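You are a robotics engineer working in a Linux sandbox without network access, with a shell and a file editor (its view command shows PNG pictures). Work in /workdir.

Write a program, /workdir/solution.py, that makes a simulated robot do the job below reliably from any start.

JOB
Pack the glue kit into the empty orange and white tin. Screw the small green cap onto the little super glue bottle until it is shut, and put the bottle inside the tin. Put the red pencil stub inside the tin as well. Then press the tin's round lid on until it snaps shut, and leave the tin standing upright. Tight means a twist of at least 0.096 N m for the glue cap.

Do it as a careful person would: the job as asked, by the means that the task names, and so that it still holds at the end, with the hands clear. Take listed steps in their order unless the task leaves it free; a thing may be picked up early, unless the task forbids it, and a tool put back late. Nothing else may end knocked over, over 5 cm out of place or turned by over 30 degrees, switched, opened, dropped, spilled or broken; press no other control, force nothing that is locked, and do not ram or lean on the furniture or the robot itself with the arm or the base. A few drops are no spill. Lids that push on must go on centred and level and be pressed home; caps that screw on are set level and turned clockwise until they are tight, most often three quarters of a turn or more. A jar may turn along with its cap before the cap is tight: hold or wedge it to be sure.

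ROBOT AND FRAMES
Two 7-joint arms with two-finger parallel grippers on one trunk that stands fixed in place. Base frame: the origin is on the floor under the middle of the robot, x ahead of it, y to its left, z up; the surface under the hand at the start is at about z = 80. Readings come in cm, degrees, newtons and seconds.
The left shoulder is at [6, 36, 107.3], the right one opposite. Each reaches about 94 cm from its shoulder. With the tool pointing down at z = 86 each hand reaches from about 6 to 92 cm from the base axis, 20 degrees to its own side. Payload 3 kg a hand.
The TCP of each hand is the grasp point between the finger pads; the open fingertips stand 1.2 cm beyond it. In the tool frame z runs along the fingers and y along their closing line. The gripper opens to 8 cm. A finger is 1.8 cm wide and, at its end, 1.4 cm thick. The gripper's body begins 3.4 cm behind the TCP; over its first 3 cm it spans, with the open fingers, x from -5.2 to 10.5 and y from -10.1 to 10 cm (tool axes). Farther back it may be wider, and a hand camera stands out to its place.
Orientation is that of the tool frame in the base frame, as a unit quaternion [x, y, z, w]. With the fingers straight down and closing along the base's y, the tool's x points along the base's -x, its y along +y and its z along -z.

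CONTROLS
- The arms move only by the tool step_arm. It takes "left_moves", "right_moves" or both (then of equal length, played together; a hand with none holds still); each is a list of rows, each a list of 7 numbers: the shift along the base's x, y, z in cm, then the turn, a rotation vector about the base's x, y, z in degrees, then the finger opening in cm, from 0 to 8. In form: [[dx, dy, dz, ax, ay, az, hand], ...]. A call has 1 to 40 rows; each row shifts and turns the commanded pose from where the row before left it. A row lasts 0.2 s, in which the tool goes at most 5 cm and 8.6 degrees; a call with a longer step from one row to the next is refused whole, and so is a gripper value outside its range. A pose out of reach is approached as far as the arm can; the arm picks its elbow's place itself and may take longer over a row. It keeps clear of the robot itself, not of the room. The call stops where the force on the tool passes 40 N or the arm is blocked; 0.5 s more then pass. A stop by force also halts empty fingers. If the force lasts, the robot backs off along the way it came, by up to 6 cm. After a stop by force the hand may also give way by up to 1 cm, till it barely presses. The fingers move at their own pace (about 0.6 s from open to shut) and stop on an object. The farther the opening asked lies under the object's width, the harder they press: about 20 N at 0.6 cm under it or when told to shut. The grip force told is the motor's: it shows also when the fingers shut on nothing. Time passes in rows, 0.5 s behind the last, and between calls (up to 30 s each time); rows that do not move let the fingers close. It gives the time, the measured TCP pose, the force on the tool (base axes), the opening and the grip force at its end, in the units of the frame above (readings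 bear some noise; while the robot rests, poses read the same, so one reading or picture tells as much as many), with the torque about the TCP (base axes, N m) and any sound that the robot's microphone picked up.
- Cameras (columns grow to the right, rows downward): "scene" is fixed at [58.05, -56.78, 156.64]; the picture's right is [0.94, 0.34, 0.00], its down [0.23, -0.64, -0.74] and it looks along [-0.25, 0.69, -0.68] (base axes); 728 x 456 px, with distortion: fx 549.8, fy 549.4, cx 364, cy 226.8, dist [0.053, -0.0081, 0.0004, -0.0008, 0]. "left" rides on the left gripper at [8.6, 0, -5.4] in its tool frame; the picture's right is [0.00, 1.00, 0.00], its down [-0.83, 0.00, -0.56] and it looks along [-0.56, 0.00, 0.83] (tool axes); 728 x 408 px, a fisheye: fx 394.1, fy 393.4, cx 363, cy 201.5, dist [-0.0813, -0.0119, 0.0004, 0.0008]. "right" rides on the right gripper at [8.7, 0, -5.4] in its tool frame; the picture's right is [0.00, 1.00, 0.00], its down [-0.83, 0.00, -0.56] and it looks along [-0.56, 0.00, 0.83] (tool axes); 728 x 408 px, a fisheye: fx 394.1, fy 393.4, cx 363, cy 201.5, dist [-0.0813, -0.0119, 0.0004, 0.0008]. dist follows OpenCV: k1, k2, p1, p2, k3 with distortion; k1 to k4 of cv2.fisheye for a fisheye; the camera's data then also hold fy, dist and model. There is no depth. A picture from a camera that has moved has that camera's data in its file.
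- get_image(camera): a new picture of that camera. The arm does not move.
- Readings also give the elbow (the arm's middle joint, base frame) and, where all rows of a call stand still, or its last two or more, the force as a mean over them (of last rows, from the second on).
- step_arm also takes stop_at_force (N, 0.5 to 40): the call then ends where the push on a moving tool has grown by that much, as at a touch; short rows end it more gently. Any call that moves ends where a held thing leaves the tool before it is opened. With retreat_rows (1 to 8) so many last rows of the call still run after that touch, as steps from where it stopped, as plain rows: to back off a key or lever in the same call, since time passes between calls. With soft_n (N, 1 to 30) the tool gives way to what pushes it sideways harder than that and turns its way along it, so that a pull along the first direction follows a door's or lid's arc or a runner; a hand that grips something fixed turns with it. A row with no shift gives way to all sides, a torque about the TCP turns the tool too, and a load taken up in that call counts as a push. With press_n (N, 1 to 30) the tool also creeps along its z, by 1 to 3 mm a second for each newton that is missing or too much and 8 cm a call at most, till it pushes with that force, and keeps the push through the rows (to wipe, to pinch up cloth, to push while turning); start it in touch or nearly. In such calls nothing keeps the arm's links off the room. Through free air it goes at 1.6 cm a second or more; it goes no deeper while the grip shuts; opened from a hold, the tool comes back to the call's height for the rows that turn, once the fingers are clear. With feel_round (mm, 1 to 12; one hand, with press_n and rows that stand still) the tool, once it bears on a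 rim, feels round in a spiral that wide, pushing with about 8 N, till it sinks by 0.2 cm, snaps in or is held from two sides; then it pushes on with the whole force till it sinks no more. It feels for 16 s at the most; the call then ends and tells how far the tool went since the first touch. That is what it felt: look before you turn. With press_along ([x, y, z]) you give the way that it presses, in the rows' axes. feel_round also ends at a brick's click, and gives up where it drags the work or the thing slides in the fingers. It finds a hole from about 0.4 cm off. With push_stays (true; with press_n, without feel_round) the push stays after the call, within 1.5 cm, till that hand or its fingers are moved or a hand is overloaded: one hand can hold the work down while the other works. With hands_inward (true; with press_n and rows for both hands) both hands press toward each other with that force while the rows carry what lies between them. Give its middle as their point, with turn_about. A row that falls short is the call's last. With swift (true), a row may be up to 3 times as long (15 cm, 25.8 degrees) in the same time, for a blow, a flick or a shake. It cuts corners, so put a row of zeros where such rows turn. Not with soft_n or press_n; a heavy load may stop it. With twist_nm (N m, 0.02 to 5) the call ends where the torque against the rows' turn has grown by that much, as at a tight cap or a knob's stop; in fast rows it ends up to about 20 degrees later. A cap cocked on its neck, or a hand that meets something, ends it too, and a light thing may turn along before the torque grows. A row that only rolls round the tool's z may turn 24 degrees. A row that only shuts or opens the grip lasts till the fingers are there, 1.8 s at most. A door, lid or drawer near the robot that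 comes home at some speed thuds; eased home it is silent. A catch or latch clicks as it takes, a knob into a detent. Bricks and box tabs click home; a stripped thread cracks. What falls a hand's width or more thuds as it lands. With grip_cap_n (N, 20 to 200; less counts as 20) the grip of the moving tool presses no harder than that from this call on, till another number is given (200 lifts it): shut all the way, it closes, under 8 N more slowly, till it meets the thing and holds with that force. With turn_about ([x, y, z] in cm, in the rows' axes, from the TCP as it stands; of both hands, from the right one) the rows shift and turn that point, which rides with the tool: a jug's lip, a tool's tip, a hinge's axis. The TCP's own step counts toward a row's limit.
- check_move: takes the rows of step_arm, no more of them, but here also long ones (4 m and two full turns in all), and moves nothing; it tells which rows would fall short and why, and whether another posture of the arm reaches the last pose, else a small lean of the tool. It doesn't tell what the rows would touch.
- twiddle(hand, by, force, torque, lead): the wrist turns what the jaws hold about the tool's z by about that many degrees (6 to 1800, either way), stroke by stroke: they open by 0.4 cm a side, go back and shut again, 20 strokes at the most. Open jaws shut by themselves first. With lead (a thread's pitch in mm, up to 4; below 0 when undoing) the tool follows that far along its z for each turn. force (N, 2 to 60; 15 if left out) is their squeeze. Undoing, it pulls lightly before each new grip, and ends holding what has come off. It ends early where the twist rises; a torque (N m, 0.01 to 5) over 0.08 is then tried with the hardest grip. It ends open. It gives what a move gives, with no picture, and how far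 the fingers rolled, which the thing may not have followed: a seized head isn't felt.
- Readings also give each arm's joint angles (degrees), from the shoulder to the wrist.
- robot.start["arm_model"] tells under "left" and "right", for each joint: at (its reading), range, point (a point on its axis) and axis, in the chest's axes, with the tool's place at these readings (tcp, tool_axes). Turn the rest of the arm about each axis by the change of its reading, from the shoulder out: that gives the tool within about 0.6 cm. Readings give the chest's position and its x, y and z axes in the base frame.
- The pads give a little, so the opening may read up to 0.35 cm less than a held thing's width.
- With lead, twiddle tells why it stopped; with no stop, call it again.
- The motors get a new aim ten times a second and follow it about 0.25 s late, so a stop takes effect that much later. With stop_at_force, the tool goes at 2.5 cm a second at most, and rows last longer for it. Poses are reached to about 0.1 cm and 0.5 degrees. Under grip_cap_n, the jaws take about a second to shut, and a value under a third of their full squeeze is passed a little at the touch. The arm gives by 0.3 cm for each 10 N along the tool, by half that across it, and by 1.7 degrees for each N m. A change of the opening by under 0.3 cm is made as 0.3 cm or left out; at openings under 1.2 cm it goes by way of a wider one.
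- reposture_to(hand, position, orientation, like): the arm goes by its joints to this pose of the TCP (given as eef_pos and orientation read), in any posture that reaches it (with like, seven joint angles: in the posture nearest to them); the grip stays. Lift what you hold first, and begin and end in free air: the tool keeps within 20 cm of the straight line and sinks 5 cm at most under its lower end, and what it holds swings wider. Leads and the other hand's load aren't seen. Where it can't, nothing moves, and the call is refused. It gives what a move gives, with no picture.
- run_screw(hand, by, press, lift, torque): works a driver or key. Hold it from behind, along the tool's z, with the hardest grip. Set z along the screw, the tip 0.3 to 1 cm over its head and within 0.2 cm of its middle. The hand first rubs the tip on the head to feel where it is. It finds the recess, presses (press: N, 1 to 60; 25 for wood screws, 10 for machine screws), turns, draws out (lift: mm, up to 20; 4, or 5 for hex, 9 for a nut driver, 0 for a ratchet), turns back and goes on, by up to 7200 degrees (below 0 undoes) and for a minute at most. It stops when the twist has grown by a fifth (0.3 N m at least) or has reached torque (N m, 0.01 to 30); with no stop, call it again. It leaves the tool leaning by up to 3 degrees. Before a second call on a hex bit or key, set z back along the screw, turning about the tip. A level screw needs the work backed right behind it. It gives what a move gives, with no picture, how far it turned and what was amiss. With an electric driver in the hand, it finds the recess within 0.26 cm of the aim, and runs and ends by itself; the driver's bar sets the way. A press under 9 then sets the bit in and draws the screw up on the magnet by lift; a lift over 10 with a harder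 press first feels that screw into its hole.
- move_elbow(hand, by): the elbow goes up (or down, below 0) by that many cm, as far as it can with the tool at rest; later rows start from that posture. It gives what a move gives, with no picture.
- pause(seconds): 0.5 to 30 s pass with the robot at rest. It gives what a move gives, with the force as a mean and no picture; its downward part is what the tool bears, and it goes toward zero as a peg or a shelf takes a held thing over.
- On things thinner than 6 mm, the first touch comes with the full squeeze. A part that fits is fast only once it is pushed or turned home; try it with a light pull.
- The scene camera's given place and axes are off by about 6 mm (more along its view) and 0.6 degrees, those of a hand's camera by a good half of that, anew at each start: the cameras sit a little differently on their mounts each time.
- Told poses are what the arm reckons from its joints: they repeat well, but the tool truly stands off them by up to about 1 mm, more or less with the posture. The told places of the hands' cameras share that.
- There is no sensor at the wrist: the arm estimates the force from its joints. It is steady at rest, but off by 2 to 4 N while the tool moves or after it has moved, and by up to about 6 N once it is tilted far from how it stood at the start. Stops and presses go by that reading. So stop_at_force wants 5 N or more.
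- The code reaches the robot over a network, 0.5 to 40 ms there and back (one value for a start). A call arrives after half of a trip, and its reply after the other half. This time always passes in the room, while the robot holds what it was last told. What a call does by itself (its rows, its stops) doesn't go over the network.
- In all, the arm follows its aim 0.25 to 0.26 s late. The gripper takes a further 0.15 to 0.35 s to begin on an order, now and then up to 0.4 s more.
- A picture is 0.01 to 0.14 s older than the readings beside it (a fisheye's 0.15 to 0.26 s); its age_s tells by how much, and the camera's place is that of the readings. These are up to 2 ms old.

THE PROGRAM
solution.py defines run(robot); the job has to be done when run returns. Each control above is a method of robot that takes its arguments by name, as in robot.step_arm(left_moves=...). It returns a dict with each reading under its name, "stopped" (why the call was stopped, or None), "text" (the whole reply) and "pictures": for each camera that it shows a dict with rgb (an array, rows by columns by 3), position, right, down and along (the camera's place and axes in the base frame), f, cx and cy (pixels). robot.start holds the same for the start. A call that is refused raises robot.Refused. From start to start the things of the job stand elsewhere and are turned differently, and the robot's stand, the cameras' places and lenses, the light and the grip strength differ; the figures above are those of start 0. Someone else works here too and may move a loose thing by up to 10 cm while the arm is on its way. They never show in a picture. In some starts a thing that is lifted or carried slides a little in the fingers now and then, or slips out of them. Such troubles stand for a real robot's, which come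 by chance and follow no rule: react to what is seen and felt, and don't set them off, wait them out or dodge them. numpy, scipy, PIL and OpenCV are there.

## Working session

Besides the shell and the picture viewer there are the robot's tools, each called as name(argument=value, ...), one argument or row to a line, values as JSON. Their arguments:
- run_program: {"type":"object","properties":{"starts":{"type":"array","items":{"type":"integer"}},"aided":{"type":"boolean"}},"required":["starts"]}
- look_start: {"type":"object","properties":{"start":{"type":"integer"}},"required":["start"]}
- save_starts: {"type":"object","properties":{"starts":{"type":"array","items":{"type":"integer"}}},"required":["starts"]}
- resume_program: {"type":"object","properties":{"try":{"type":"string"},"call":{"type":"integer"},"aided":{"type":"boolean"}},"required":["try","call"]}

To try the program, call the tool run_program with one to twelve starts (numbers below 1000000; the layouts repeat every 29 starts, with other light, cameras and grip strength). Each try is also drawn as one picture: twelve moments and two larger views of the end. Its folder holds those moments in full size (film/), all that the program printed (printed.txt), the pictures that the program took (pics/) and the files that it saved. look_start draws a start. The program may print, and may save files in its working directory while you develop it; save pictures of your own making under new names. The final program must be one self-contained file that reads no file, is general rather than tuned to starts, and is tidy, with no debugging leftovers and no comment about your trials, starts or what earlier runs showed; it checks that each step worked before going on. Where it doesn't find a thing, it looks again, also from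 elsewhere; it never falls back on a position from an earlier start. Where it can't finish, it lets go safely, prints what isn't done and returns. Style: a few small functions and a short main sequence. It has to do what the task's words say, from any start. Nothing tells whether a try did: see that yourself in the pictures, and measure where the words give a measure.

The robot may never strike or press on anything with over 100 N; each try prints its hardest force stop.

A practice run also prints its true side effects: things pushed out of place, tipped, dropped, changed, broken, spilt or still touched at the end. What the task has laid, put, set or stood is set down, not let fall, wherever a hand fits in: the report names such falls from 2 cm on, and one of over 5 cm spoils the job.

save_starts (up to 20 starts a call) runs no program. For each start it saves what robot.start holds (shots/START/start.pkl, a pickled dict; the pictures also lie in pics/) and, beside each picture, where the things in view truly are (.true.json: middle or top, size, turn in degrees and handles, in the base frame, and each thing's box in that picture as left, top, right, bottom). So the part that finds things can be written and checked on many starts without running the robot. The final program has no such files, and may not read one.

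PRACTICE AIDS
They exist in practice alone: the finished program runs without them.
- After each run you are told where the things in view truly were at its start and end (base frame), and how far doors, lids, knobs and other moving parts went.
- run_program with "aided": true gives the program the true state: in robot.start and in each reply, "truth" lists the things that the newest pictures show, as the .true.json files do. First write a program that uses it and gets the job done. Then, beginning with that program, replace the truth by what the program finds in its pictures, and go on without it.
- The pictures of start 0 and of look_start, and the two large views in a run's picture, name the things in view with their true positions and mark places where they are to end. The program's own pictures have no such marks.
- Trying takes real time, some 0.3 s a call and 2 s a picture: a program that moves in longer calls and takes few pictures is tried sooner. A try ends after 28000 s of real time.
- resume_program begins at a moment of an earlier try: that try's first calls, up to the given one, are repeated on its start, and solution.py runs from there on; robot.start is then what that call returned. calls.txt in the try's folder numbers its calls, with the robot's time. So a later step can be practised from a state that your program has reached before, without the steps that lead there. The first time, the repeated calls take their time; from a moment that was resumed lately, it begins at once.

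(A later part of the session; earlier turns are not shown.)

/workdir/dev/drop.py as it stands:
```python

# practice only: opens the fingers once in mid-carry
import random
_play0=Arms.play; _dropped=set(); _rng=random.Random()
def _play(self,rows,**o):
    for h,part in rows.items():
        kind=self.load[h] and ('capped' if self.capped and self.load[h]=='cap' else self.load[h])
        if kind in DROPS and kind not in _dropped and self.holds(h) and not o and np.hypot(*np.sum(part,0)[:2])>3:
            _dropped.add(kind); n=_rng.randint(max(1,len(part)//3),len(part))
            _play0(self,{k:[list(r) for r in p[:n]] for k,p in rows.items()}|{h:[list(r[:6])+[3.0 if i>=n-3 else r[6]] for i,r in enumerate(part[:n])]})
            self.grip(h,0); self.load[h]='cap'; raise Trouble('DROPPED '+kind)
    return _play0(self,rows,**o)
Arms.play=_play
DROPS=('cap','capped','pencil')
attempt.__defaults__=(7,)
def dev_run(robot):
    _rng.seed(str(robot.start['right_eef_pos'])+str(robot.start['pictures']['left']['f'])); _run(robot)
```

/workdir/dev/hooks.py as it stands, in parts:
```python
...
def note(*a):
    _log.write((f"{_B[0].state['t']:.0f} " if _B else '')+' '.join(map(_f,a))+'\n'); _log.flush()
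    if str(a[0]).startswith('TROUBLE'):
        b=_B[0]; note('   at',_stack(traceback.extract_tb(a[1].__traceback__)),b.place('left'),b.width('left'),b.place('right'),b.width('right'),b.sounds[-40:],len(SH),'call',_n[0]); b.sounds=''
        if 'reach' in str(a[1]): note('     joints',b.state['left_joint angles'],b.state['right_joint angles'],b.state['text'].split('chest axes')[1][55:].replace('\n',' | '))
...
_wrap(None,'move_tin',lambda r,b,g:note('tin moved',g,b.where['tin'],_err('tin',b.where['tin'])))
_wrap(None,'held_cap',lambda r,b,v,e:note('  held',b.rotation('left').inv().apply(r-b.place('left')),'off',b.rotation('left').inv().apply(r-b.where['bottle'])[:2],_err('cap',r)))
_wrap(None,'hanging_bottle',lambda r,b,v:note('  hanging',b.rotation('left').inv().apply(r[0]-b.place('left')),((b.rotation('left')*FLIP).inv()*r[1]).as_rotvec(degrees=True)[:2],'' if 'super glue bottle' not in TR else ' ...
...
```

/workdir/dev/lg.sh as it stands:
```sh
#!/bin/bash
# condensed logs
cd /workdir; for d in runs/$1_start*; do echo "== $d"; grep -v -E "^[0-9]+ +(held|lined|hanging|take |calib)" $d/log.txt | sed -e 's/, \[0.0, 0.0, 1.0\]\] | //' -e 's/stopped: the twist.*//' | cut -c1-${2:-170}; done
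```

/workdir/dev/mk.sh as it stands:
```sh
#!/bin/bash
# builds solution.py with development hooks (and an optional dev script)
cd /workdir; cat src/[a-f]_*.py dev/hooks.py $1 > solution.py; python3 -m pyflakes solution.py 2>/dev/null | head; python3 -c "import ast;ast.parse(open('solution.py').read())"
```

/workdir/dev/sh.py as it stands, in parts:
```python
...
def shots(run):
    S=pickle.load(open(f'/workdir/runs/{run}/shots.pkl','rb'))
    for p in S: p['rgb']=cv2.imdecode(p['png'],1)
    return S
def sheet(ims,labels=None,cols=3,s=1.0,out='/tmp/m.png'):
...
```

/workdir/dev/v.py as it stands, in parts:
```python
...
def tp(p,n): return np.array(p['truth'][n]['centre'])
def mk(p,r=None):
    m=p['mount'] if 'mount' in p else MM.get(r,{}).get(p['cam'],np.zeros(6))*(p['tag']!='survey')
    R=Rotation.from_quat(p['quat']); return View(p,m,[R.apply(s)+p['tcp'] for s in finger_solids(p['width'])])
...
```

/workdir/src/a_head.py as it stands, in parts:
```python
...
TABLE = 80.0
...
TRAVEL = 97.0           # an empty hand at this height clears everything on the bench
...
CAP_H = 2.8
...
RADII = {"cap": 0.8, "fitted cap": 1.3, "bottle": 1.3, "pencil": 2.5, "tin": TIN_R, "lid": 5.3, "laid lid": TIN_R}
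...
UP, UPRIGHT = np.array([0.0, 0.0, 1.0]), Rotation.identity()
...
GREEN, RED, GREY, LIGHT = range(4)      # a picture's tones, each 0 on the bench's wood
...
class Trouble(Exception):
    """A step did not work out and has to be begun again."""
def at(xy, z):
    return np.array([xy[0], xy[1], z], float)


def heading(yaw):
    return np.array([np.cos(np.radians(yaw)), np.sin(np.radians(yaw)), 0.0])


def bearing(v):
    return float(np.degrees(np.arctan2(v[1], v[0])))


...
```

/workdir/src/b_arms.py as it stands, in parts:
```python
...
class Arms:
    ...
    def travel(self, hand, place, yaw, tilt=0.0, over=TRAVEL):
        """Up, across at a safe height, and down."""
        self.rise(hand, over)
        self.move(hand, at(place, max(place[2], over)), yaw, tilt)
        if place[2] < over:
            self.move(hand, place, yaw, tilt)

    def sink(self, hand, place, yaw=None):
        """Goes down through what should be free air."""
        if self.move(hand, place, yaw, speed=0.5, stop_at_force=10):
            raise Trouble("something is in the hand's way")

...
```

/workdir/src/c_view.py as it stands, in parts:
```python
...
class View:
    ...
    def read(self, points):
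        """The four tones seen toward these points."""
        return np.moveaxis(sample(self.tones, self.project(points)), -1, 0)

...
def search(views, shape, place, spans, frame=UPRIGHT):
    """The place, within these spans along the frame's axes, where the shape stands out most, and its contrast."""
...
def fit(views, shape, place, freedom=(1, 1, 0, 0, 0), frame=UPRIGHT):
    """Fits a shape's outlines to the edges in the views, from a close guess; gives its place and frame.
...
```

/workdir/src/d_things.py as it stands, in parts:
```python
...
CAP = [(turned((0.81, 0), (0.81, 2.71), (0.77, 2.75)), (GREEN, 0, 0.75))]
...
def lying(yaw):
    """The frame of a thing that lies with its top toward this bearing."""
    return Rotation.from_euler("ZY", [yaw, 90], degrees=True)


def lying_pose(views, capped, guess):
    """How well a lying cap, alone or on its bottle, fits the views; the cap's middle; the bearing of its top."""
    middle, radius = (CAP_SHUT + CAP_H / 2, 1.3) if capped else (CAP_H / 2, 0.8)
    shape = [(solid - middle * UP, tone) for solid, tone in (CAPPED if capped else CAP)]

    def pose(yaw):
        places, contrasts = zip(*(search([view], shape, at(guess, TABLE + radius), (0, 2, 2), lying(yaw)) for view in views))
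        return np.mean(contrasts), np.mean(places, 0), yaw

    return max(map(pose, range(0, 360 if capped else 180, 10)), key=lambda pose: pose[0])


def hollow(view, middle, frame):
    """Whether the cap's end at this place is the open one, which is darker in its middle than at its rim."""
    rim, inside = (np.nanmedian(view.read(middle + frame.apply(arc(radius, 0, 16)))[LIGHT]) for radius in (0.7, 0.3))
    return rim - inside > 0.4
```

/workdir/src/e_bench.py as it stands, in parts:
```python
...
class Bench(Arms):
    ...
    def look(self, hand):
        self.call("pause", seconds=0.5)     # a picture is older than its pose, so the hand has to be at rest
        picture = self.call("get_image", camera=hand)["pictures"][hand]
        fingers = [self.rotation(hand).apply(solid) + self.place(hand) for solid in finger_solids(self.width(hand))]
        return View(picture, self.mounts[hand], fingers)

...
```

```bash
cd /workdir && cat src/f_job.py
```

```text
# ---------------------------------------------------------------- room to work in

# The boxes of a hand: from and to along its heading, half the width, and the height over the TCP.
HAND_BOXES = ((-2.2, 2.2, 10.3, 3.3), (-3.2, 3.2, 10.3, 5.0), (0, 5.4, 1.8, 4.4), (-11.1, 0, 2.5, 4.9), (-1, 1, 4.5, -FINGER))
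LID_REACH = 11.6        # from the lid's middle to each open hand beside it


def clearance(place, yaw, thing, radius, top):
    """How far an upright hand at this pose stays from a standing cylinder."""
    ahead, aside = (thing - place) @ heading(yaw), abs((thing - place) @ heading(yaw + 90))
    return min(np.hypot(max(back - ahead, ahead - front, 0), max(aside - half, 0))
               for back, front, half, height in HAND_BOXES if place[2] + height < top + 0.4) - radius


def tin_margin(bench, tin, name):
    """By how much a tin standing there would leave the hands room for this thing."""
    place = bench.where[name]
    if name == "pencil":
        return max(clearance(place, bench.pencil_yaw + turn, tin, TIN_R, TIN_TOP) for turn in (0, 180)) - 1.0
    if name == "lid":
        return min(clearance(place + heading(yaw) * LID_REACH, 0, tin, TIN_R, TIN_TOP) for yaw in (90, -90)) - 1.0
    return dist(tin, place) - (12.5 if name == "cap" and "cap" not in bench.handled else 16.5)


def tin_suits(bench, tin, names, margin):
    reach = min(bench.spare_reach(hand, tin + heading(90) * SIDE[hand] * 8) for hand in HANDS)
    return reach > margin and all(tin_margin(bench, tin, name) > margin for name in names if name in bench.where)


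def clear_spot(bench, name, suits):
    """The nearest spot that suits and to which the thing can be carried just over the bench, or None."""
    start, room = bench.where[name], bench.room(but=name)
    spots = GRID.reshape(*GRID_SIZE, 3)[::3, ::3].reshape(-1, 3)
    ways = start + np.linspace(0, 1, 40)[:, None, None] * (spots - start)
    spots = spots[(room(spots) > 7) & (room(ways).min(0) > min(RADII[name] + 1, room(start[None])[0] - 0.3))]
    return next(filter(suits, sorted(spots, key=lambda spot: dist(spot, start))), None)


def make_room(bench, needed, later=()):
    """Moves the tin if it is out of reach or in the way of the things needed now or, where that can be helped, later."""
    for names in ((*needed, *later), needed):
        if tin_suits(bench, bench.where["tin"], names, 0):
            return
        goal = clear_spot(bench, "tin", lambda spot: tin_suits(bench, spot, names, 2.0))
        if goal is not None:
            return move_tin(bench, goal)
    raise Trouble("there is no free place for the tin")


def carry_low(bench, hand, name, goal):
    """Takes the thing that is between the fingers and carries it just over the bench."""
    bench.take(hand, name)
    start = bench.place(hand)
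    end = start + goal - bench.where[name]
    bench.move(hand, start + 0.7 * UP, speed=0.5)
    bench.move(hand, end + 0.7 * UP, speed=1.2)
    bench.check_hold(hand)
    bench.move(hand, end, speed=0.3, stop_at_force=8)
    bench.grip(hand, 4.5)
    bench.rise(hand, end[2] + 6)
    bench.where[name] = goal
    bench.where[name] = bench.sight([bench.look(hand)], name, 2.5)


def move_tin(bench, goal):
    def ease(choice):
        return min(bench.spare_reach(choice[0], place + 5 * heading(choice[1])) for place in (bench.where["tin"], goal))

    hand, side = max(((hand, side) for hand in HANDS for side in range(0, 360, 30)), key=ease)
    rim = 5.0 * heading(side)
    yaw = bench.wrist_yaws(hand, bench.where["tin"] + rim, (side - 90, side + 90))[0]
    bench.park(OTHER[hand])
    bench.opening[hand] = 4.0
    bench.aim(hand, "tin", TIN_TOP + 6, yaw, rim, within=1.0)
    bench.aim(hand, "tin", TIN_TOP + 2, yaw, rim, within=0.4)
    bench.sink(hand, at(bench.where["tin"] + rim, TIN_TOP - 0.3))
    carry_low(bench, hand, "tin", goal)


def move_bottle(bench):
    """Takes the open bottle away from a cap that has fallen beside it."""
    cap, tin, bottle = (bench.where[name] for name in ("cap", "tin", "bottle"))
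    goal = clear_spot(bench, "bottle", lambda spot: min(dist(spot, cap), dist(spot, tin), bench.spare_reach("left", spot) + 14) > 18)
    if goal is None:
        raise Trouble("there is no free place for the bottle")
    yaw = bench.wrist_yaws("left", bottle, (bearing(tin - bottle), bearing(bottle - tin)))[0]
    bench.opening["left"] = 4.5
    bench.aim("left", "bottle", NOZZLE_TOP + 2, yaw)
    bench.sink("left", at(bench.where["bottle"], NOZZLE_TOP - 3.1))
    carry_low(bench, "left", "bottle", goal)


def free_yaw(bench, place, yaws):
    """The yaw at which the left hand keeps best clear of the tin and the open bottle, which is moved if need be."""
    def gap(yaw, things):
        return min(3, *(clearance(place, yaw, *thing) for thing in things))

    things = [(bench.where["tin"], TIN_R, TIN_TOP)]
    if not bench.capped:
        things += [(bench.where["bottle"], 1.3, TABLE + 5), (bench.where["bottle"], 0.5, NOZZLE_TOP)]
    yaw = max(bench.wrist_yaws("left", place, yaws), key=lambda yaw: gap(yaw, things))
    if not bench.capped and gap(yaw, things[1:]) < 1.0 and "cap" in bench.handled:
        move_bottle(bench)
        return free_yaw(bench, place, yaws)
    return yaw


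def open_spot(bench, hand):
    """A spot near the hand with room all round it, if it can be far from the tin and where the left hand reaches."""
    def lack(spot):
        return (min(dist(spot, bench.where["tin"]) - 26, 0) + min(bench.spare_reach("left", spot) - 6, 0)
                - 0.05 * dist(spot, bench.place(hand)))

    spots = np.array([spot for spot in GRID[::7] if bench.spare_reach(hand, spot) > 6])
    return spots[np.argmax(np.minimum(bench.room()(spots), 13) + [lack(spot) for spot in spots])]


def set_down(bench, hand, spot, yaw, tilt=0.0):
    bench.travel(hand, at(spot, TABLE + 10), yaw, tilt, over=TIN_TOP + 10.5 if dist(bench.place(hand), spot) > 5 else TABLE + 10)
    bench.move(hand, at(spot, TABLE + 0.5), speed=0.3, stop_at_force=5)
    bench.shift({hand: 0.1 * UP}, 1.0)
    bench.grip(hand, 4.0)
    bench.rise(hand, TABLE + 11)


# ---------------------------------------------------------------- a cap or bottle that has fallen over

def look_at_lying(bench, guess, yaw):
    """The middle of the lying cap and the bearing of its top, by a close look along it."""
    bench.opening["left"] = 4.0
    bench.travel("left", at(guess, TRAVEL - 3), yaw, over=TRAVEL - 3)
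    bench.sink("left", at(guess, TABLE + 5))
    view = bench.look("left")
    contrast, middle, top = lying_pose([view], bench.capped, guess)
    if contrast < 0.25:
        raise Trouble("the fallen cap is not where it was")
    if not bench.capped:
        top = min((top, top + 180), key=lambda top: abs(near_turn(top, yaw) - yaw))
        middle = fit([view], CAP, middle - heading(top) * CAP_H / 2, (0, 1, 1, 5, 0), lying(top))[0] + heading(top) * CAP_H / 2
        top += 0 if hollow(view, middle - heading(top) * CAP_H / 2, lying(top)) else 180
    note("lying", contrast, middle, top)
    return middle, top


def stand_up(bench, middle, top):
    """Lays the fallen thing crosswise where there is room, takes it at a slant and swings it upright."""
    yaw = free_yaw(bench, at(middle, TABLE + FINGER), (top, top + 180))
    middle, top = look_at_lying(bench, middle, yaw)
    bench.sink("left", at(middle, TABLE + FINGER + 0.2), yaw + (top - yaw + 90) % 180 - 90)
    bench.take("left", "cap")
    spot = open_spot(bench, "left")
    across = bench.outward("left", spot) - 90
    set_down(bench, "left", spot, across + (0 if abs(near_turn(top, yaw) - yaw) < 90 else 180))
    middle, top = look_at_lying(bench, spot, across)
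    top = near_turn(top, across)
    if abs(top - across) > 50:
        raise Trouble("the fallen cap points the wrong way")
    hold = middle + 0.6 * heading(top) + (0.5 if bench.capped else 0.75) * UP
    bench.move("left", hold - 5 * attitude(top, -47).apply(UP), top, -47.0, speed=2)
    bench.sink("left", hold)
    bench.take("left", "cap")
    set_down(bench, "left", hold, across, 43.0 if bench.capped else 32.0)


def check_standing(bench, views):
    """Stands the cap up if it lies, and has the step begun again."""
    standing = np.mean([search([view], CAP, bench.where["cap"], (3, 3, 0))[1] for view in views])
    contrast, middle, top = lying_pose(views, bench.capped, bench.where["cap"])
    note("standing", standing, "lying", contrast, middle, top)
    if contrast > standing:
        stand_up(bench, middle, top)
        raise Trouble("the cap had fallen over")
    bench.capped = bench.tight = False


# ---------------------------------------------------------------- the glue

CAP_GRIP = CAP_H - 0.5              # height of the TCP over the held cap's lower edge
GRIP_HEIGHT = CAP_SHUT + CAP_GRIP   # and over the foot of the capped bottle
NOZZLE_TOP, COLLAR_TOP = TABLE + 7.8, TABLE + 5.8
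STOW_SIDE = -45.0       # the bottle stands on this side of the tin's middle, the pencil goes opposite


def take_cap(bench):
    """Picks up the loose cap with the left hand; gives the middle of its lower edge in the tool's frame."""
    z = TABLE + CAP_GRIP
    bench.opening["left"] = 4.0
    views = bench.look_round("left", "cap")
    if "cap" in bench.handled:
        check_standing(bench, views)
    bench.calibrate("left", "cap", views)
    yaw = free_yaw(bench, at(bench.where["cap"], z), range(0, 360, 10))
    bench.opening["left"] = 4.0
    views += [bench.aim("left", "cap", height, yaw, span=span) for height, span in ((z + 3.2, 1.5), (z, 0.7))]
    bench.calibrate("left", "cap", views)
    bench.settle("left", at(bench.where["cap"], z), yaw)
    bench.take("left", "cap")
    if hollow(views[-2], bench.where["cap"] + CAP_H * UP, UPRIGHT):
        spot = open_spot(bench, "left")
        set_down(bench, "left", spot, bench.outward("left", spot) - 90, -45.0)
        raise Trouble("the cap stood on its head")
    view = bench.look("left")
    cap = fit([view], CAP, search([view], CAP, bench.where["cap"], (0.5, 0.5, 0))[0])[0]
    return bench.rotation("left").inv().apply(cap - bench.place("left"))


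def held_cap(bench, view, edge):
    """Where the held cap's lower edge is now; it may have slid down the fingers since `edge` was taken."""
    bench.check_hold("left")
    turn = bench.rotation("left")
    place, contrast = search([view], CAP, bench.place("left") + turn.apply(edge), (0, 0.3, 1.6), turn * FLIP)
    if contrast < 0.15:
        raise Trouble("the cap sits askew in the fingers")
    return fit([view], CAP, place, (0.03, 0.2, 0.5, 0, 0), turn * FLIP)[0]


def line_up(bench, view, edge, height, offset=(0, 0)):
    """Brings the held cap's lower edge to this height over the neck, or ahead and aside of it by the offset."""
    bench.where["bottle"] = bench.sight([view], "bottle", 0.8)
    yaw, place = bench.angles("left")[0], bench.place("left")
    way = at(bench.where["bottle"], height) - held_cap(bench, view, edge) + offset[0] * heading(yaw) + offset[1] * heading(yaw + 90)
    if np.hypot(*way[:2]) > 0.25:
        bench.move("left", place + at(way, 0), speed=0.8)
    bench.settle("left", place + way, yaw)
    note("  lined", offset, bench.place("left") - place - way)


def start_cap(bench, edge):
    """Sets the held cap on the neck, till the bottle comes along when it is lifted, and gives it half a turn."""
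    yaw = bench.outward("left", bench.where["bottle"]) + 85
    line_up(bench, bench.aim("left", "bottle", NOZZLE_TOP + 2 + edge[2], yaw), edge, NOZZLE_TOP + 0.4)
    line_up(bench, bench.look("left"), edge, COLLAR_TOP + 0.8)
    view = bench.look("left")
    offsets = [(0.04 * ahead, 0.06 * aside) for ahead in range(-6, 7) for aside in range(-2, 3) if (ahead + aside) % 2 == 0]
    for offset in sorted(offsets, key=lambda offset: np.hypot(offset[0], 1.4 * offset[1]))[:21]:
        line_up(bench, view, edge, COLLAR_TOP + 0.3, offset)
        bench.touch("left", bench.place("left")[2] - 1.2)
        seated = bench.place("left")
        bench.shift({"left": 1.2 * UP}, 0.5)
        view = bench.look("left")
        if search([view], BOTTLE, bench.where["bottle"] + 0.6 * UP, (0, 0, 1.0))[0][2] > TABLE + 0.6:
            bench.move("left", seated, speed=0.3, stop_at_force=8)
            bench.capped = True
            bench.roll("left", 200, 12, press_n=6)
            return
    raise Trouble("the cap does not go onto the neck")


def take_bottle(bench):
    """Picks up the standing bottle by its cap."""
    z = TABLE + GRIP_HEIGHT
    yaw = bench.outward("left", bench.where["fitted cap"])
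    bench.opening["left"] = 4.0
    for height, span in ((z + 6, 2.5), (z + 2.5, 1.0)):
        bench.aim("left", "fitted cap", height, yaw, span=span)
    bench.sink("left", at(bench.where["fitted cap"], z))
    bench.take("left", "cap")


def hanging_bottle(bench, views):
    """The foot and the frame of the capped bottle, which is about in line with the left hand."""
    frame = bench.rotation("left") * FLIP
    foot = search(views, CAPPED, bench.place("left") - frame.apply(GRIP_HEIGHT * UP), (0, 0.5, 1.6), frame)[0]
    return fit(views, CAPPED, foot, (0.3, 0.3, 0.5, 3, 3), frame)


def meeting_place(bench):
    """A place that both hands reach, near the left one and well away from the tin's mouth."""
    start, tin = bench.place("left"), bench.where["tin"]
    def worth(spot):
        gap = min(dist(start + share * (spot - start), tin) for share in np.linspace(0, 1, 12))
        return min(gap, 10) + min(dist(spot - 3 * heading(90), tin), 15) - 0.1 * dist(spot, start)

    return max((np.array([x, y, 102.0]) for x in range(45, 59, 2) for y in range(-6, 25, 2)), key=worth)


def face_cap(bench):
    """Lines the open left hand up with the cap of the bottle in the right one, rolled back for a stroke."""
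    views = [bench.look("left")]
    bench.roll("left", -80)
    views.append(bench.look("left"))
    foot, frame = hanging_bottle(bench, views)
    axis = frame.apply(UP)
    way = foot + axis * GRIP_HEIGHT - bench.place("left")
    turn = np.degrees(np.cross(bench.rotation("left").apply(UP), -axis))
    bench.play({"left": [[*way / 4, *turn / 4, bench.opening["left"]]] * 4})


def tighten(bench):
    """The right hand holds the bottle while the left one turns the cap till it slips in the fingers."""
    spot = meeting_place(bench)
    down, across = attitude(-90, 45).apply(UP), attitude(90, 45).apply(UP)
    standby = spot + 5.3 * down - 10 * across
    bench.opening["right"] = 7.0
    bench.move_all({"left": (spot, -90.0, 45.0), "right": (standby, 90.0, 45.0)})
    foot, frame = hanging_bottle(bench, [bench.look("left")])
    bench.check_hold("left")
    bench.move("right", foot + frame.apply(2.3 * UP), speed=2)
    bench.take("right", "bottle")
    bench.grip("left", 3.5)
    face_cap(bench)
    for strokes in (3, 2, 2):
        for _ in range(strokes):
            bench.take("left", "cap", force=28)
            bench.roll("left", 170, 12)
            bench.grip("left", 3.5)
            bench.check_hold("right")
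            bench.roll("left", -170)
        bench.tight = "twist" in str(bench.call("twiddle", hand="left", by=90, torque=1.3 * TIGHT, lead=0.1)["stopped"])
        note("tight", bench.tight, bench.state["text"][-110:].replace("\n", " | "))
        if bench.tight:
            break
    bench.roll("left", (bench.rotation("left").inv() * attitude(-90, 45)).as_rotvec(degrees=True)[2])
    bench.take("left", "cap")
    bench.grip("right", 7.0)
    bench.move("right", standby)
    bench.move("left", spot, STOW_SIDE, 0.0)
    bench.park("right")
    if not bench.tight:
        raise Trouble("the cap does not get tight")


def stow_bottle(bench):
    aside = heading(STOW_SIDE)
    bench.aim("left", "tin", TIN_TOP + 10.5, STOW_SIDE, aside)
    view = bench.aim("left", "tin", TIN_TOP + 4, STOW_SIDE, aside, within=0.4)
    drop = bench.place("left")[2] - held_cap(bench, view, CAP_GRIP * UP)[2] + CAP_SHUT
    lowest = max(TIN_TOP - 3.2, TABLE + 0.3 + drop)
    bench.sink("left", at(bench.where["tin"] + aside, lowest + 0.6))
    bench.touch("left", lowest)
    probe(bench, "left")
    bench.grip("left", 2.2)
    bench.rise("left", TRAVEL + 1)


def pack_glue(bench):
    bench.survey(("tin", "cap", "fitted cap", "bottle", "pencil", "lid"), {"tin", "cap", "bottle"}, {"tin", "fitted cap"})
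    if bench.tight and bench.in_tin("left", GREEN):
        return
    bench.capped |= "fitted cap" in bench.where
    if bench.capped:
        bench.where.pop("bottle", None)
    make_room(bench, ("cap", "fitted cap", "bottle"), ("pencil", "lid"))
    bench.park("right")
    if "fitted cap" in bench.where:
        take_bottle(bench)
    else:
        start_cap(bench, take_cap(bench))
    bench.rise("left", TIN_TOP + 10.3, speed=3)
    if not bench.tight:
        tighten(bench)
    stow_bottle(bench)
    if not bench.in_tin("left", GREEN):
        raise Trouble("the bottle is not seen in the tin")


# ---------------------------------------------------------------- the pencil

def take_pencil(bench, hand):
    def yaw():
        pencil = bench.where["pencil"]
        yaws = bench.wrist_yaws(hand, pencil, (bench.pencil_yaw, bench.pencil_yaw + 180))
        return max(yaws, key=lambda yaw: min(2, clearance(pencil, yaw, bench.where["tin"], TIN_R, TIN_TOP)))

    bench.opening[hand] = 3.0
    bench.aim(hand, "pencil", TRAVEL - 3, yaw(), within=1.0)
    if clearance(bench.where["pencil"], yaw(), bench.where["tin"], TIN_R, TIN_TOP) < 0.3:
        raise Trouble("the pencil lies too near the tin")
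    bench.aim(hand, "pencil", TABLE + 3.5, yaw(), within=0.4)
    bench.sink(hand, at(bench.where["pencil"], TABLE + FINGER + 0.5), yaw())
    bench.touch(hand, TABLE + FINGER - 0.5)
    bench.shift({hand: 0.15 * UP}, 1.0)
    bench.take(hand, "pencil")


def pack_pencil(bench):
    bench.survey(("tin", "pencil", "lid"), {"tin", "pencil"})
    if "pencil" in bench.handled and (bench.in_tin("left", RED) or bench.pencil_stowed and "pencil" not in bench.where):
        return
    make_room(bench, ("pencil",), ("lid",))
    hand = max(HANDS, key=lambda hand: min(bench.spare_reach(hand, bench.where[name]) for name in ("pencil", "tin")))
    bench.park(OTHER[hand])
    take_pencil(bench, hand)
    aside = -0.9 * heading(STOW_SIDE)
    yaw = bench.wrist_yaws(hand, bench.where["tin"], (STOW_SIDE + 90, STOW_SIDE - 90))[0]
    bench.aim(hand, "tin", TIN_TOP + 3, yaw, aside, within=0.4)
    bench.check_hold(hand)
    bench.sink(hand, at(bench.where["tin"] + aside, TIN_TOP - 1.8))
    probe(bench, hand)
    bench.check_hold(hand)
    bench.grip(hand, 1.6)
    bench.pencil_stowed = True
    if not bench.in_tin(hand, RED):
        raise Trouble("the pencil is not seen in the tin")


# ---------------------------------------------------------------- the lid

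LID_GRIP = 20.55        # between the two TCPs, when the backs of the open fingers squeeze the lid


def beside(bench, middle, z, reach, **options):
    """Takes the two hands to either side of a place."""
    bench.move_all({hand: (at(middle, z) + heading(90) * SIDE[hand] * reach, 0.0, 0.0) for hand in HANDS}, **options)


def between(bench):
    return (bench.place("left") + bench.place("right")) / 2


def carry(bench, goal, speed):
    bench.shift({hand: goal - between(bench) for hand in HANDS}, speed)


def take_lid(bench):
    """The lid is wider than a hand opens, so it is squeezed between the two hands."""
    bench.move("right", at(bench.where["lid"], TRAVEL + 3) - 14 * heading(90), 0.0)
    beside(bench, bench.where["lid"], TRAVEL + 3, 14)
    beside(bench, bench.where["lid"], TRAVEL - 3, LID_REACH)
    beside(bench, bench.where["lid"], TABLE + 3, LID_REACH, speed=0.5, stop_at_force=10)
    if between(bench)[2] > TABLE + 3.5:
        raise Trouble("something is in the hands' way")
    bench.where["lid"] = bench.sight([bench.look("right")], "lid", 0.8)
    beside(bench, bench.where["lid"], TABLE + FINGER + 0.6, LID_REACH, speed=1)
    for hand in HANDS:
        bench.touch(hand, TABLE + FINGER - 0.6)
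    bench.shift({hand: 0.04 * UP for hand in HANDS}, 1.0)
    inward = (dist(bench.place("left"), bench.place("right")) - LID_GRIP) / 2
    bench.shift({hand: -SIDE[hand] * inward * heading(90) for hand in HANDS}, 0.17)


def release_lid(bench):
    bench.shift({hand: 2.0 * SIDE[hand] * heading(90) for hand in HANDS}, 0.4)
    beside(bench, between(bench), TRAVEL + 3, 14)


def lay_lid(bench):
    make_room(bench, ("lid",))
    bench.park("left")
    bench.opening = {hand: 8.0 for hand in HANDS}
    bench.calibrate("right", "lid", bench.look_round("right", "lid"))
    bench.aim("right", "tin", TIN_TOP + 7, 0.0)
    bench.aim("right", "lid", TRAVEL - 3, 0.0)
    take_lid(bench)
    home = between(bench)
    try:
        carry(bench, at(home, TIN_TOP + 4), 1.5)
        carry(bench, at(bench.where["tin"], TIN_TOP + 4), 1.5)
        views = [bench.look(hand) for hand in HANDS]
        lid, contrast = search(views, LID, between(bench) - FINGER * UP, (1.5, 1.5, 0))
        if contrast < 0.3:
            raise Trouble("the lid is not between the hands")
        lid, tin = fit(views, LID, lid, (1, 1, 0.3, 0, 0))[0], bench.sight(views, "tin", 1.5)
        note("lid over", lid - between(bench), tin - bench.where["tin"])
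    except Trouble:
        carry(bench, at(home, between(bench)[2]), 1.5)
        carry(bench, home + 0.1 * UP, 1.0)
        release_lid(bench)
        raise
    goal = between(bench) + at(tin, TIN_TOP + 0.2) - lid
    carry(bench, goal + 0.7 * UP, 1.0)
    carry(bench, goal, 0.25)
    release_lid(bench)
    bench.where["tin"], bench.where["laid lid"] = tin, at(tin, TIN_TOP)


def lid_offset(bench, hand):
    """How far the lid lies off the tin's middle, by two views across each other."""
    views = [bench.aim(hand, "laid lid", TIN_TOP + 7, yaw, within=1.0) for yaw in (-SIDE[hand] * 90.0, 0.0)]
    lid = bench.where["laid lid"] = bench.sight(views, "laid lid", 1.0)
    tin = fit(views, TIN_WALL, search(views, TIN_WALL, at(lid, TABLE), (1.5, 1.5, 0))[0])[0]
    return (lid - tin) * [1, 1, 0]


def nudge_lid(bench, hand, offset):
    """Pushes the lid's edge toward the tin's middle with the shut fingers."""
    yaw, outward = bench.wrist_yaws(hand, bench.where["laid lid"], (bearing(offset), bearing(offset) + 180))[0], heading(bearing(offset))
    contact = at(bench.where["laid lid"] + 6.15 * outward, TIN_TOP + FINGER + 0.1)
    bench.travel(hand, contact + outward + 2 * UP, yaw)
    bench.sink(hand, contact + outward)
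    bench.move(hand, contact - offset, speed=0.2)
    bench.move(hand, contact + outward, speed=1)


def press_lid(bench):
    hand = max(HANDS, key=lambda hand: bench.spare_reach(hand, bench.where["laid lid"]))
    bench.park(OTHER[hand])
    bench.opening[hand] = 0.0
    for allowed in (0.25, 0.2, 0.15, 0.12, 0.12):
        offset = lid_offset(bench, hand)
        note("lid offset", offset)
        if np.linalg.norm(offset) > allowed:
            nudge_lid(bench, hand, offset)
            continue
        bench.move(hand, at(bench.where["laid lid"], TIN_TOP + FINGER + 0.9), speed=2)
        bench.sounds = ""
        bench.move(hand, at(bench.where["laid lid"], TIN_TOP + FINGER - 0.7), speed=0.05, stop_at_force=26)
        bench.rise(hand, TRAVEL)
        if "snap" in bench.sounds:
            return
    raise Trouble("the lid does not snap shut")


def shut_tin(bench):
    bench.survey(("tin", "lid", "laid lid"), {"tin", "lid"}, {"laid lid"})
    if "laid lid" not in bench.where:
        lay_lid(bench)
    press_lid(bench)


# ---------------------------------------------------------------- the job

def ready_right_camera(bench):
    bench.survey(("lid",), {"lid"})
    bench.park("left")
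    bench.calibrate("right", "lid", bench.look_round("right", "lid"))


def let_go(bench):
    """Frees the hands after a trouble, without dropping anything."""
    if all(bench.holds(hand) for hand in HANDS):
        bench.grip("right", 7.0)
    for hand in HANDS:
        if not bench.holds(hand) and bench.opening[hand] == 0:
            bench.grip(hand, bench.width(hand) + 1.0)
    for hand in sorted(HANDS, key=bench.holds):
        if bench.load[hand] == "tin":
            bench.touch(hand, TIN_TOP - 1.0)
            bench.grip(hand, 4.0)
        along = bench.rotation(hand).apply(UP)
        if bench.place(hand)[2] < TIN_TOP + 10:
            bench.shift({hand: along * (TIN_TOP + 10.5 - bench.place(hand)[2]) / min(along[2], -0.7)}, 3.0)
        if bench.holds(hand):
            spot = open_spot(bench, hand)
            set_down(bench, hand, spot, bench.outward(hand, spot))
        bench.park(hand)


def attempt(bench, step, tries=12):
    """Does a step, and begins it afresh after a trouble; gives the last trouble if it never worked."""
    for _ in range(tries):
        try:
            return step(bench)
        except Trouble as trouble:
            last = trouble
            note("TROUBLE", trouble)
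        try:
            let_go(bench)
        except Trouble as trouble:
            note("TROUBLE in let_go", trouble)
    return last


STEPS = ((ready_right_camera, None), (pack_glue, "the glue is not capped and in the tin"),
         (pack_pencil, "the pencil is not in the tin"), (shut_tin, "the tin is not shut"))


def run(robot):
    bench = Bench(robot)
    for done, (step, _) in enumerate(STEPS):
        trouble = attempt(bench, step)
        if trouble:
            print(f"Stopped because {trouble}. Not done:", "; ".join(lack for _, lack in STEPS[done:] if lack))
            return
    for hand in HANDS:
        bench.park(hand)
```

```bash
cd /workdir && sed -i "s/'off',b.rotation('left').inv().apply(r-b.where\['bottle'\])\[:2\]/'off',b.rotation('left').inv().apply(r-b.where.get('bottle',r))[:2]/" dev/hooks.py && cat dev/sh.py dev/v.py && dev/lg.sh 033 150 | grep -E "==|lying|standing|TROUBLE" 
```

```text
import pickle, cv2, numpy as np, glob, sys
def shots(run):
    S=pickle.load(open(f'/workdir/runs/{run}/shots.pkl','rb'))
    for p in S: p['rgb']=cv2.imdecode(p['png'],1)
    return S
def sheet(ims,labels=None,cols=3,s=1.0,out='/tmp/m.png'):
    ims=[cv2.resize(i,None,fx=s,fy=s,interpolation=cv2.INTER_AREA if s<1 else cv2.INTER_CUBIC) if s!=1 else i.copy() for i in ims]
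    ims=[np.dstack([i]*3) if i.ndim==2 else i for i in ims]
    w=max(i.shape[1] for i in ims);h=max(i.shape[0] for i in ims)
    M=np.zeros((h*((len(ims)+cols-1)//cols),w*cols,3),np.uint8)
    for k,i in enumerate(ims):
        i=np.ascontiguousarray(i.astype(np.uint8))
        if labels: cv2.putText(i,str(labels[k]),(3,13),0,0.45,(0,0,0),3);cv2.putText(i,str(labels[k]),(3,13),0,0.45,(255,255,0),1)
        M[k//cols*h:k//cols*h+i.shape[0],k%cols*w:k%cols*w+i.shape[1]]=i
    cv2.imwrite(out,M[:,:,::-1])
if __name__=='__main__':
    S=shots(sys.argv[1]); idx=range(len(S)) if len(sys.argv)<3 or sys.argv[2]=='all' else eval(sys.argv[2])
    sheet([S[i]['rgb'] for i in idx],[f"{i} {S[i]['tag']} {S[i]['cam']}" for i in idx],int(sys.argv[3]) if len(sys.argv)>3 else 4,float(sys.argv[4]) if len(sys.argv)>4 else 0.5)
RUNS=['015_start0','015_start1','015_start2','018_start3','018_start4']+[f'022_start{k}' for k in range(5,15)]
NEW=[f'023_start{k}' for k in (29,30,31,32,36,37,42,43)]
import sys; sys.path.insert(0,'/workdir/dev')
from sh import *
for f in ('a_head','c_view','d_things'): exec(open(f'/workdir/src/{f}.py').read())
MM=pickle.load(open('/workdir/dev/mm2.pkl','rb'))
def tp(p,n): return np.array(p['truth'][n]['centre'])
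def mk(p,r=None):
    m=p['mount'] if 'mount' in p else MM.get(r,{}).get(p['cam'],np.zeros(6))*(p['tag']!='survey')
    R=Rotation.from_quat(p['quat']); return View(p,m,[R.apply(s)+p['tcp'] for s in finger_solids(p['width'])])
def draw(v,solids,edges=(),s=3,pad=15):
    P=[v.outline(x)[1] for x in solids]; A=np.vstack(P); lo=np.maximum(A.min(0)-pad,0).astype(int); hi=(A.max(0)+pad).astype(int)
    im=cv2.resize(v.picture['rgb'][lo[1]:hi[1],lo[0]:hi[0]],None,fx=s,fy=s,interpolation=cv2.INTER_CUBIC)
    for q in A: cv2.circle(im,tuple(np.round(((q-lo+0.5)*s-0.5)*16).astype(int)),12,(0,80,255),-1,cv2.LINE_AA,4)
    for e in edges:
        for q in e: cv2.circle(im,tuple(np.round(((q-lo+0.5)*s-0.5)*16).astype(int)),12,(255,255,0),-1,cv2.LINE_AA,4)
    return im
== runs/033_start59
94 TROUBLE DROPPED cap
156 standing 0.52753323 lying 0.8980732 [68.16, 22.22, 80.8] 20
168 lying 0.7145841 [68.09, 22.29, 80.8] 200
198 lying 0.8997803 [56.94, 33.57, 80.8] 270
217 TROUBLE the cap had fallen over
217    at pack_glue>take_cap>check_standing [56.92, 32.97, 90.99] 3.98 [40.04, -48.03, 114.01] 8.00  29 call 139
253 standing 0.91456896 lying 0.4565773 [57.04, 32.5, 80.8] 10
319 TROUBLE DROPPED capped
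367 standing 0.37599587 lying 0.64985067 [45.97, 24.36, 81.3] 60
378 lying 0.5486974 [46.01, 24.43, 81.3] 60
414 lying 0.28531113 [48.32, 39.2, 81.3] 270
431 TROUBLE the cap had fallen over
431    at pack_glue>take_cap>check_standing [48.35, 38.6, 90.9] 3.98 [39.92, -47.93, 113.97] 8.00  54 call 276
545 TROUBLE the bottle is not seen on the bench
605 TROUBLE the bottle is not seen on the bench
666 TROUBLE the bottle is not seen on the bench
== runs/033_start60
115 TROUBLE DROPPED cap
151 standing 0.931117 lying 0.461578 [64.31, 27.29, 80.8] 0
217 TROUBLE DROPPED capped
292 standing 0.36291096 lying 0.71835804 [61.33, 18.77, 81.3] 250
303 lying 0.43315995 [61.33, 18.77, 81.3] 250
328 lying 0.30810544 [50.48, 33.43, 81.3] 270
345 TROUBLE the cap had fallen over
345    at pack_glue>take_cap>check_standing [50.45, 32.85, 91.0] 3.98 [40.01, -47.99, 114.01] 4.52  49 call 250
460 TROUBLE the bottle is not seen on the bench
523 TROUBLE the bottle is not seen on the bench
583 TROUBLE the bottle is not seen on the bench
642 TROUBLE the bottle is not seen on the bench
== runs/033_start61
127 TROUBLE DROPPED cap
173 standing 0.93449265 lying 0.45976627 [52.99, 20.77, 80.8] 0
300 TROUBLE DROPPED capped
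372 standing 0.47607473 lying 0.5324172 [63.63, 18.42, 81.3] 30
382 lying 0.40238556 [63.63, 18.42, 81.3] 30
417 lying 0.28231975 [58.05, 32.37, 81.3] 90
417 TROUBLE the fallen cap points the wrong way
417    at pack_glue>take_cap>check_standing>stand_up [59.19, 32.0, 84.9] 4.00 [40.18, -47.94, 113.99] 7.98  57 call 280
471 standing 0.34857404 lying 0.6039461 [58.0, 32.04, 81.3] 270
482 lying 0.33047533 [58.0, 32.18, 81.3] 270
507 lying 0.31874907 [49.36, 19.33, 81.3] 250
524 TROUBLE the cap had fallen over
524    at pack_glue>take_cap>check_standing [49.12, 18.73, 91.04] 3.95 [40.2, -48.01, 113.96] 7.98  69 call 337
587 TROUBLE the bottle is not seen on the bench
654 TROUBLE the bottle is not seen on the bench
721 TROUBLE the bottle is not seen on the bench
== runs/033_start63
91 TROUBLE DROPPED cap
127 standing 0.9315923 lying 0.47547618 [50.09, 22.16, 80.8] 0
269 TROUBLE DROPPED capped
344 TROUBLE the bottle is not seen on the bench
406 TROUBLE the bottle is not seen on the bench
470 TROUBLE the bottle is not seen on the bench
533 TROUBLE the bottle is not seen on the bench
593 TROUBLE the bottle is not seen on the bench
```

```bash
cd /workdir && cat > /tmp/a.py <<'E'
import sys; sys.path.insert(0,'/workdir/dev')
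from v import *
ims=[];lab=[]
for r in ('033_start59','033_start60','033_start61'):
    S=shots(r)
    for i,p in enumerate(S):
        if 'look_at_lying' in p['tag'] and p['t']>300:
            ims.append(p['rgb']);lab.append(f"{r[-2:]} {i} t{p['t']:.0f}")
sheet(ims,lab,3,0.7)
E
python3 /tmp/a.py
```

```text
(no output)
```

View /tmp/m.png

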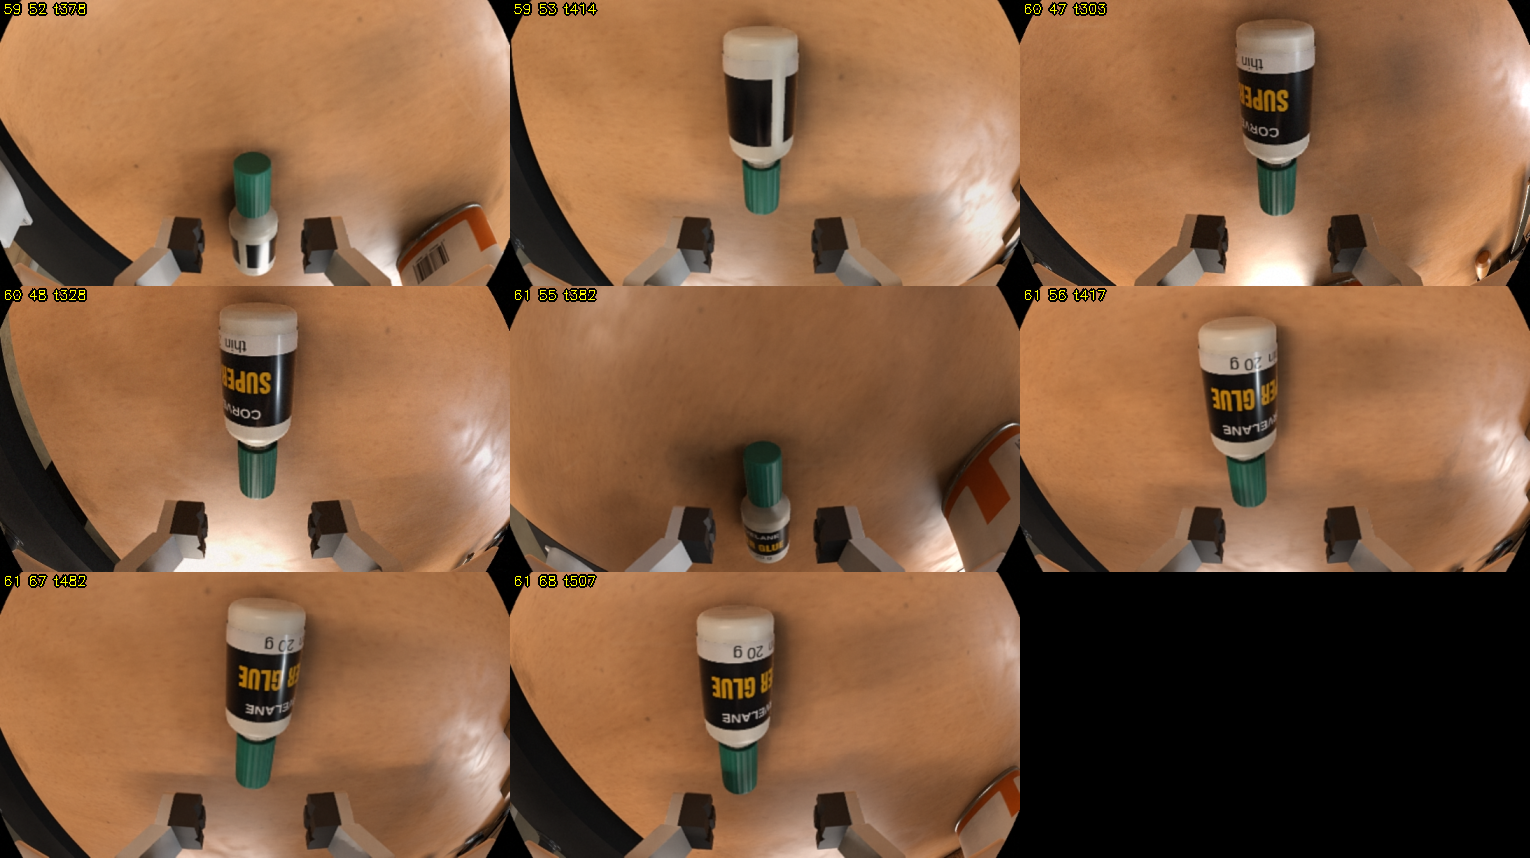

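```bash
cd /workdir && python3 - <<'E'
import re
s=open('src/d_things.py').read()
old=s[s.index('def lying_pose'):s.index('def hollow')]
new='''def lying_pose(views, guess):
    """How well a cap that lies with its middle near the guess fits the views; its middle; the bearing of its axis."""
    shape = [(solid - CAP_H / 2 * UP, tone) for solid, tone in CAP]

    def pose(yaw):
        places, contrasts = zip(*(search([view], shape, guess, (0, 2, 2), lying(yaw)) for view in views))
        return np.mean(contrasts), np.mean(places, 0), yaw

    return max(map(pose, range(0, 180, 10)), key=lambda pose: pose[0])


def bottle_behind(view, middle, top):
    """Whether the bottle lies behind the lying cap, as seen along this bearing, rather than ahead of it."""
    way = np.outer(np.linspace(2.3, 5, 12), heading(top))
    behind, ahead = (np.nan_to_num(abs(view.read(middle + side * way)[GREY])).mean() for side in (-1, 1))
    return behind > ahead


'''
s=s.replace(old,new); open('src/d_things.py','w').write(s)
s=open('src/f_job.py').read()
old=s[s.index('def look_at_lying'):s.index('def stand_up')]
new='''def lying_middle(bench, xy):
    return at(xy, TABLE + RADII["bottle" if bench.capped else "cap"])


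def look_at_lying(bench, guess, yaw):
    """The middle of the lying cap and the bearing of its top, by a close look along it."""
    bench.opening["left"] = 4.0
    bench.travel("left", at(guess, TRAVEL - 3), yaw, over=TRAVEL - 3)
    bench.sink("left", at(guess, TABLE + 5))
    view = bench.look("left")
    contrast, middle, top = lying_pose([view], lying_middle(bench, guess))
    if contrast < 0.3:
        raise Trouble("the fallen cap is not where it was")
    top = yaw + (top - yaw + 90) % 180 - 90
    near_end = fit([view], CAP, middle - heading(top) * CAP_H / 2, (0, 1, 1, 5, 0), lying(top))[0]
    middle = near_end + heading(top) * CAP_H / 2
    points_away = bottle_behind(view, middle, top) if bench.capped else hollow(view, near_end, lying(top))
    note("lying", contrast, middle, top, points_away)
    return middle, top if points_away else top + 180


'''
s=s.replace(old,new)
s=s.replace('lying_pose(views, bench.capped, bench.where["cap"])','lying_pose(views, lying_middle(bench, bench.where["cap"]))')
open('src/f_job.py','w').write(s)
E
cat > /tmp/a.py <<'E'
import sys; sys.path.insert(0,'/workdir/dev')
from v import *
for r in ('033_start59','033_start60','033_start61','033_start63'):
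    S=shots(r)
    for i,p in enumerate(S):
        t=p['truth']['cap']
        if 'look_at_lying' in p['tag']:
            v=mk(p); capped=p['t']>300; g=at(p['tcp'],TABLE+(1.3 if capped else .8))
            yaw=bearing(Rotation.from_quat(p['quat']).as_matrix()[:,1])-90
            c,m,top=lying_pose([v],g); top=yaw+(top-yaw+90)%180-90
            e=fit([v],CAP,m-heading(top)*CAP_H/2,(0,1,1,5,0),lying(top))[0]; m=e+heading(top)*CAP_H/2
            way=np.outer(np.linspace(2.3,5,12),heading(top))
            print(r,i,round(float(c),2),(m-tp(p,'cap')).round(2),round(top-yaw),[round(float(np.nan_to_num(abs(v.read(m+s*way)[GREY])).mean()),2) for s in (-1,1)],hollow(v,e,lying(top)))
        if 'look_round' in p['tag'] and i+2<len(S) and all('take_cap/look_round' in q['tag'] for q in S[i:i+3]):
            vs=[mk(q) for q in S[i:i+3]]; capped=p['t']>300; g=tp(p,'cap')+[.5,-.5,0]
            print('   round',r,i,g[2],round(float(np.mean([search([v],CAP,at(g,TABLE),(3,3,0))[1] for v in vs])),2),lying_pose(vs,at(g,TABLE+(1.3 if capped else .8))))
E
python3 /tmp/a.py
```

```text
   round 033_start59 11 81.4 0.91 (np.float32(0.46641064), array([52.05555556, 24.71111111, 80.8       ]), 0)
   round 033_start59 24 80.8 0.53 (np.float32(0.89677984), array([68.16412563, 22.21533396, 80.8       ]), 20)
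033_start59 27 0.72 [ 0.05 -0.14  0.  ] -10 [0.08, 0.03] False
033_start59 28 0.9 [ 0.04 -0.03  0.  ] 3 [0.09, 0.14] True
   round 033_start59 33 81.4 0.92 (np.float32(0.45522714), array([57.01158812, 32.51921671, 80.8       ]), 10)
   round 033_start59 49 81.3 0.37 (np.float32(0.9186782), array([45.97359347, 24.37712603, 81.3       ]), 60)
033_start59 52 0.92 [-0.03 -0.    0.  ] 0 [0.05, 0.78] False
033_start59 53 0.51 [-0.13  0.06  0.  ] -4 [0.77, 0.39] False
   round 033_start60 14 81.4 0.95 (np.float32(0.47399196), array([57.08888889, 19.81111111, 80.8       ]), 0)
   round 033_start60 24 81.4 0.93 (np.float32(0.46228468), array([64.3       , 27.28333333, 80.8       ]), 0)
   round 033_start60 44 81.3 0.37 (np.float32(0.92361444), array([61.44257152, 18.73253479, 80.8       ]), 70)
033_start60 47 0.66 [-0.01  0.1   0.  ] 0 [0.62, 0.56] False
033_start60 48 0.54 [0.06 0.06 0.  ] 4 [0.76, 0.58] False
   round 033_start61 16 81.4 0.92 (np.float32(0.4530786), array([57.32222222, 19.72222222, 80.8       ]), 0)
   round 033_start61 28 81.4 0.94 (np.float32(0.4543186), array([52.92311124, 20.83005217, 80.8       ]), 170)
   round 033_start61 52 81.3 0.48 (np.float32(0.86131334), array([63.56339746, 18.45621778, 81.3       ]), 30)
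033_start61 55 0.76 [-0.01  0.05  0.  ] 0 [0.04, 0.59] False
033_start61 56 0.58 [0.15 0.11 0.  ] 4 [0.78, 0.45] False
   round 033_start61 64 81.3 0.35 (np.float32(0.8921728), array([57.98333333, 32.16111111, 81.3       ]), 90)
033_start61 67 0.56 [0.11 0.08 0.  ] 0 [0.73, 0.4] False
033_start61 68 0.62 [0.14 0.06 0.  ] 1 [0.66, 0.15] False
   round 033_start63 11 81.4 0.91 (np.float32(0.47206303), array([52.0742414 , 24.61108882, 80.8       ]), 10)
   round 033_start63 21 81.4 0.93 (np.float32(0.47547618), array([50.08888889, 22.16111111, 80.8       ]), 0)
```

```bash
cd /workdir && python3 - <<'E'
s=open('src/d_things.py').read()
old=s[s.index('def bottle_behind'):s.index('def hollow')]
new='''def label_behind(view, middle, top):
    """Whether the bottle's black label lies behind the lying cap, as seen along this bearing, rather than ahead of it."""
    label = np.array([along * heading(top) + aside * heading(top + 90)
                      for along in np.linspace(2.8, 5.2, 9) for aside in np.linspace(-0.9, 0.9, 7)])
    behind, ahead = (np.sum(view.read(middle + side * label)[LIGHT] < -0.8) for side in (-1, 1))
    return behind > ahead


'''
s=s.replace(old,new); open('src/d_things.py','w').write(s)
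s=open('src/f_job.py').read().replace('bottle_behind','label_behind'); open('src/f_job.py','w').write(s)
E
cat > /tmp/a.py <<'E'
import sys; sys.path.insert(0,'/workdir/dev')
from v import *
for r in ('033_start59','033_start60','033_start61'):
    S=shots(r)
    for i,p in enumerate(S):
        if 'look_at_lying' in p['tag'] and p['t']>300:
            v=mk(p); g=at(p['tcp'],TABLE+1.3)
            yaw=bearing(Rotation.from_quat(p['quat']).as_matrix()[:,1])-90
            c,m,top=lying_pose([v],g); top=yaw+(top-yaw+90)%180-90
            label = np.array([along * heading(top) + aside * heading(top + 90) for along in np.linspace(2.8, 5.2, 9) for aside in np.linspace(-0.9, 0.9, 7)])
            print(r,i,[int(np.sum(v.read(m + side * label)[LIGHT] < -0.8)) for side in (-1, 1)])
E
python3 /tmp/a.py; dev/mk.sh dev/drop.py
```

```text
033_start59 52 [0, 6]
033_start59 53 [38, 0]
033_start60 47 [44, 0]
033_start60 48 [34, 0]
033_start61 55 [0, 7]
033_start61 56 [35, 0]
033_start61 67 [40, 0]
033_start61 68 [35, 0]
```

```bash
cd /workdir && python3 - <<'E'
s=open('src/d_things.py').read()
s=s.replace("view.read(middle + side * label)","view.read(middle + 1.1 * UP + side * label)").replace("np.linspace(-0.9, 0.9, 7)","np.linspace(-0.7, 0.7, 7)")
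open('src/d_things.py','w').write(s)
s=open('/tmp/a.py').read().replace("m + side","m + 1.1*UP+ side").replace("-0.9, 0.9","-0.7, 0.7"); open('/tmp/a.py','w').write(s)
E
python3 /tmp/a.py; dev/mk.sh dev/drop.py
```

```text
033_start59 52 [0, 14]
033_start59 53 [42, 0]
033_start60 47 [46, 0]
033_start60 48 [42, 0]
033_start61 55 [0, 25]
033_start61 56 [44, 0]
033_start61 67 [48, 0]
033_start61 68 [44, 0]
```

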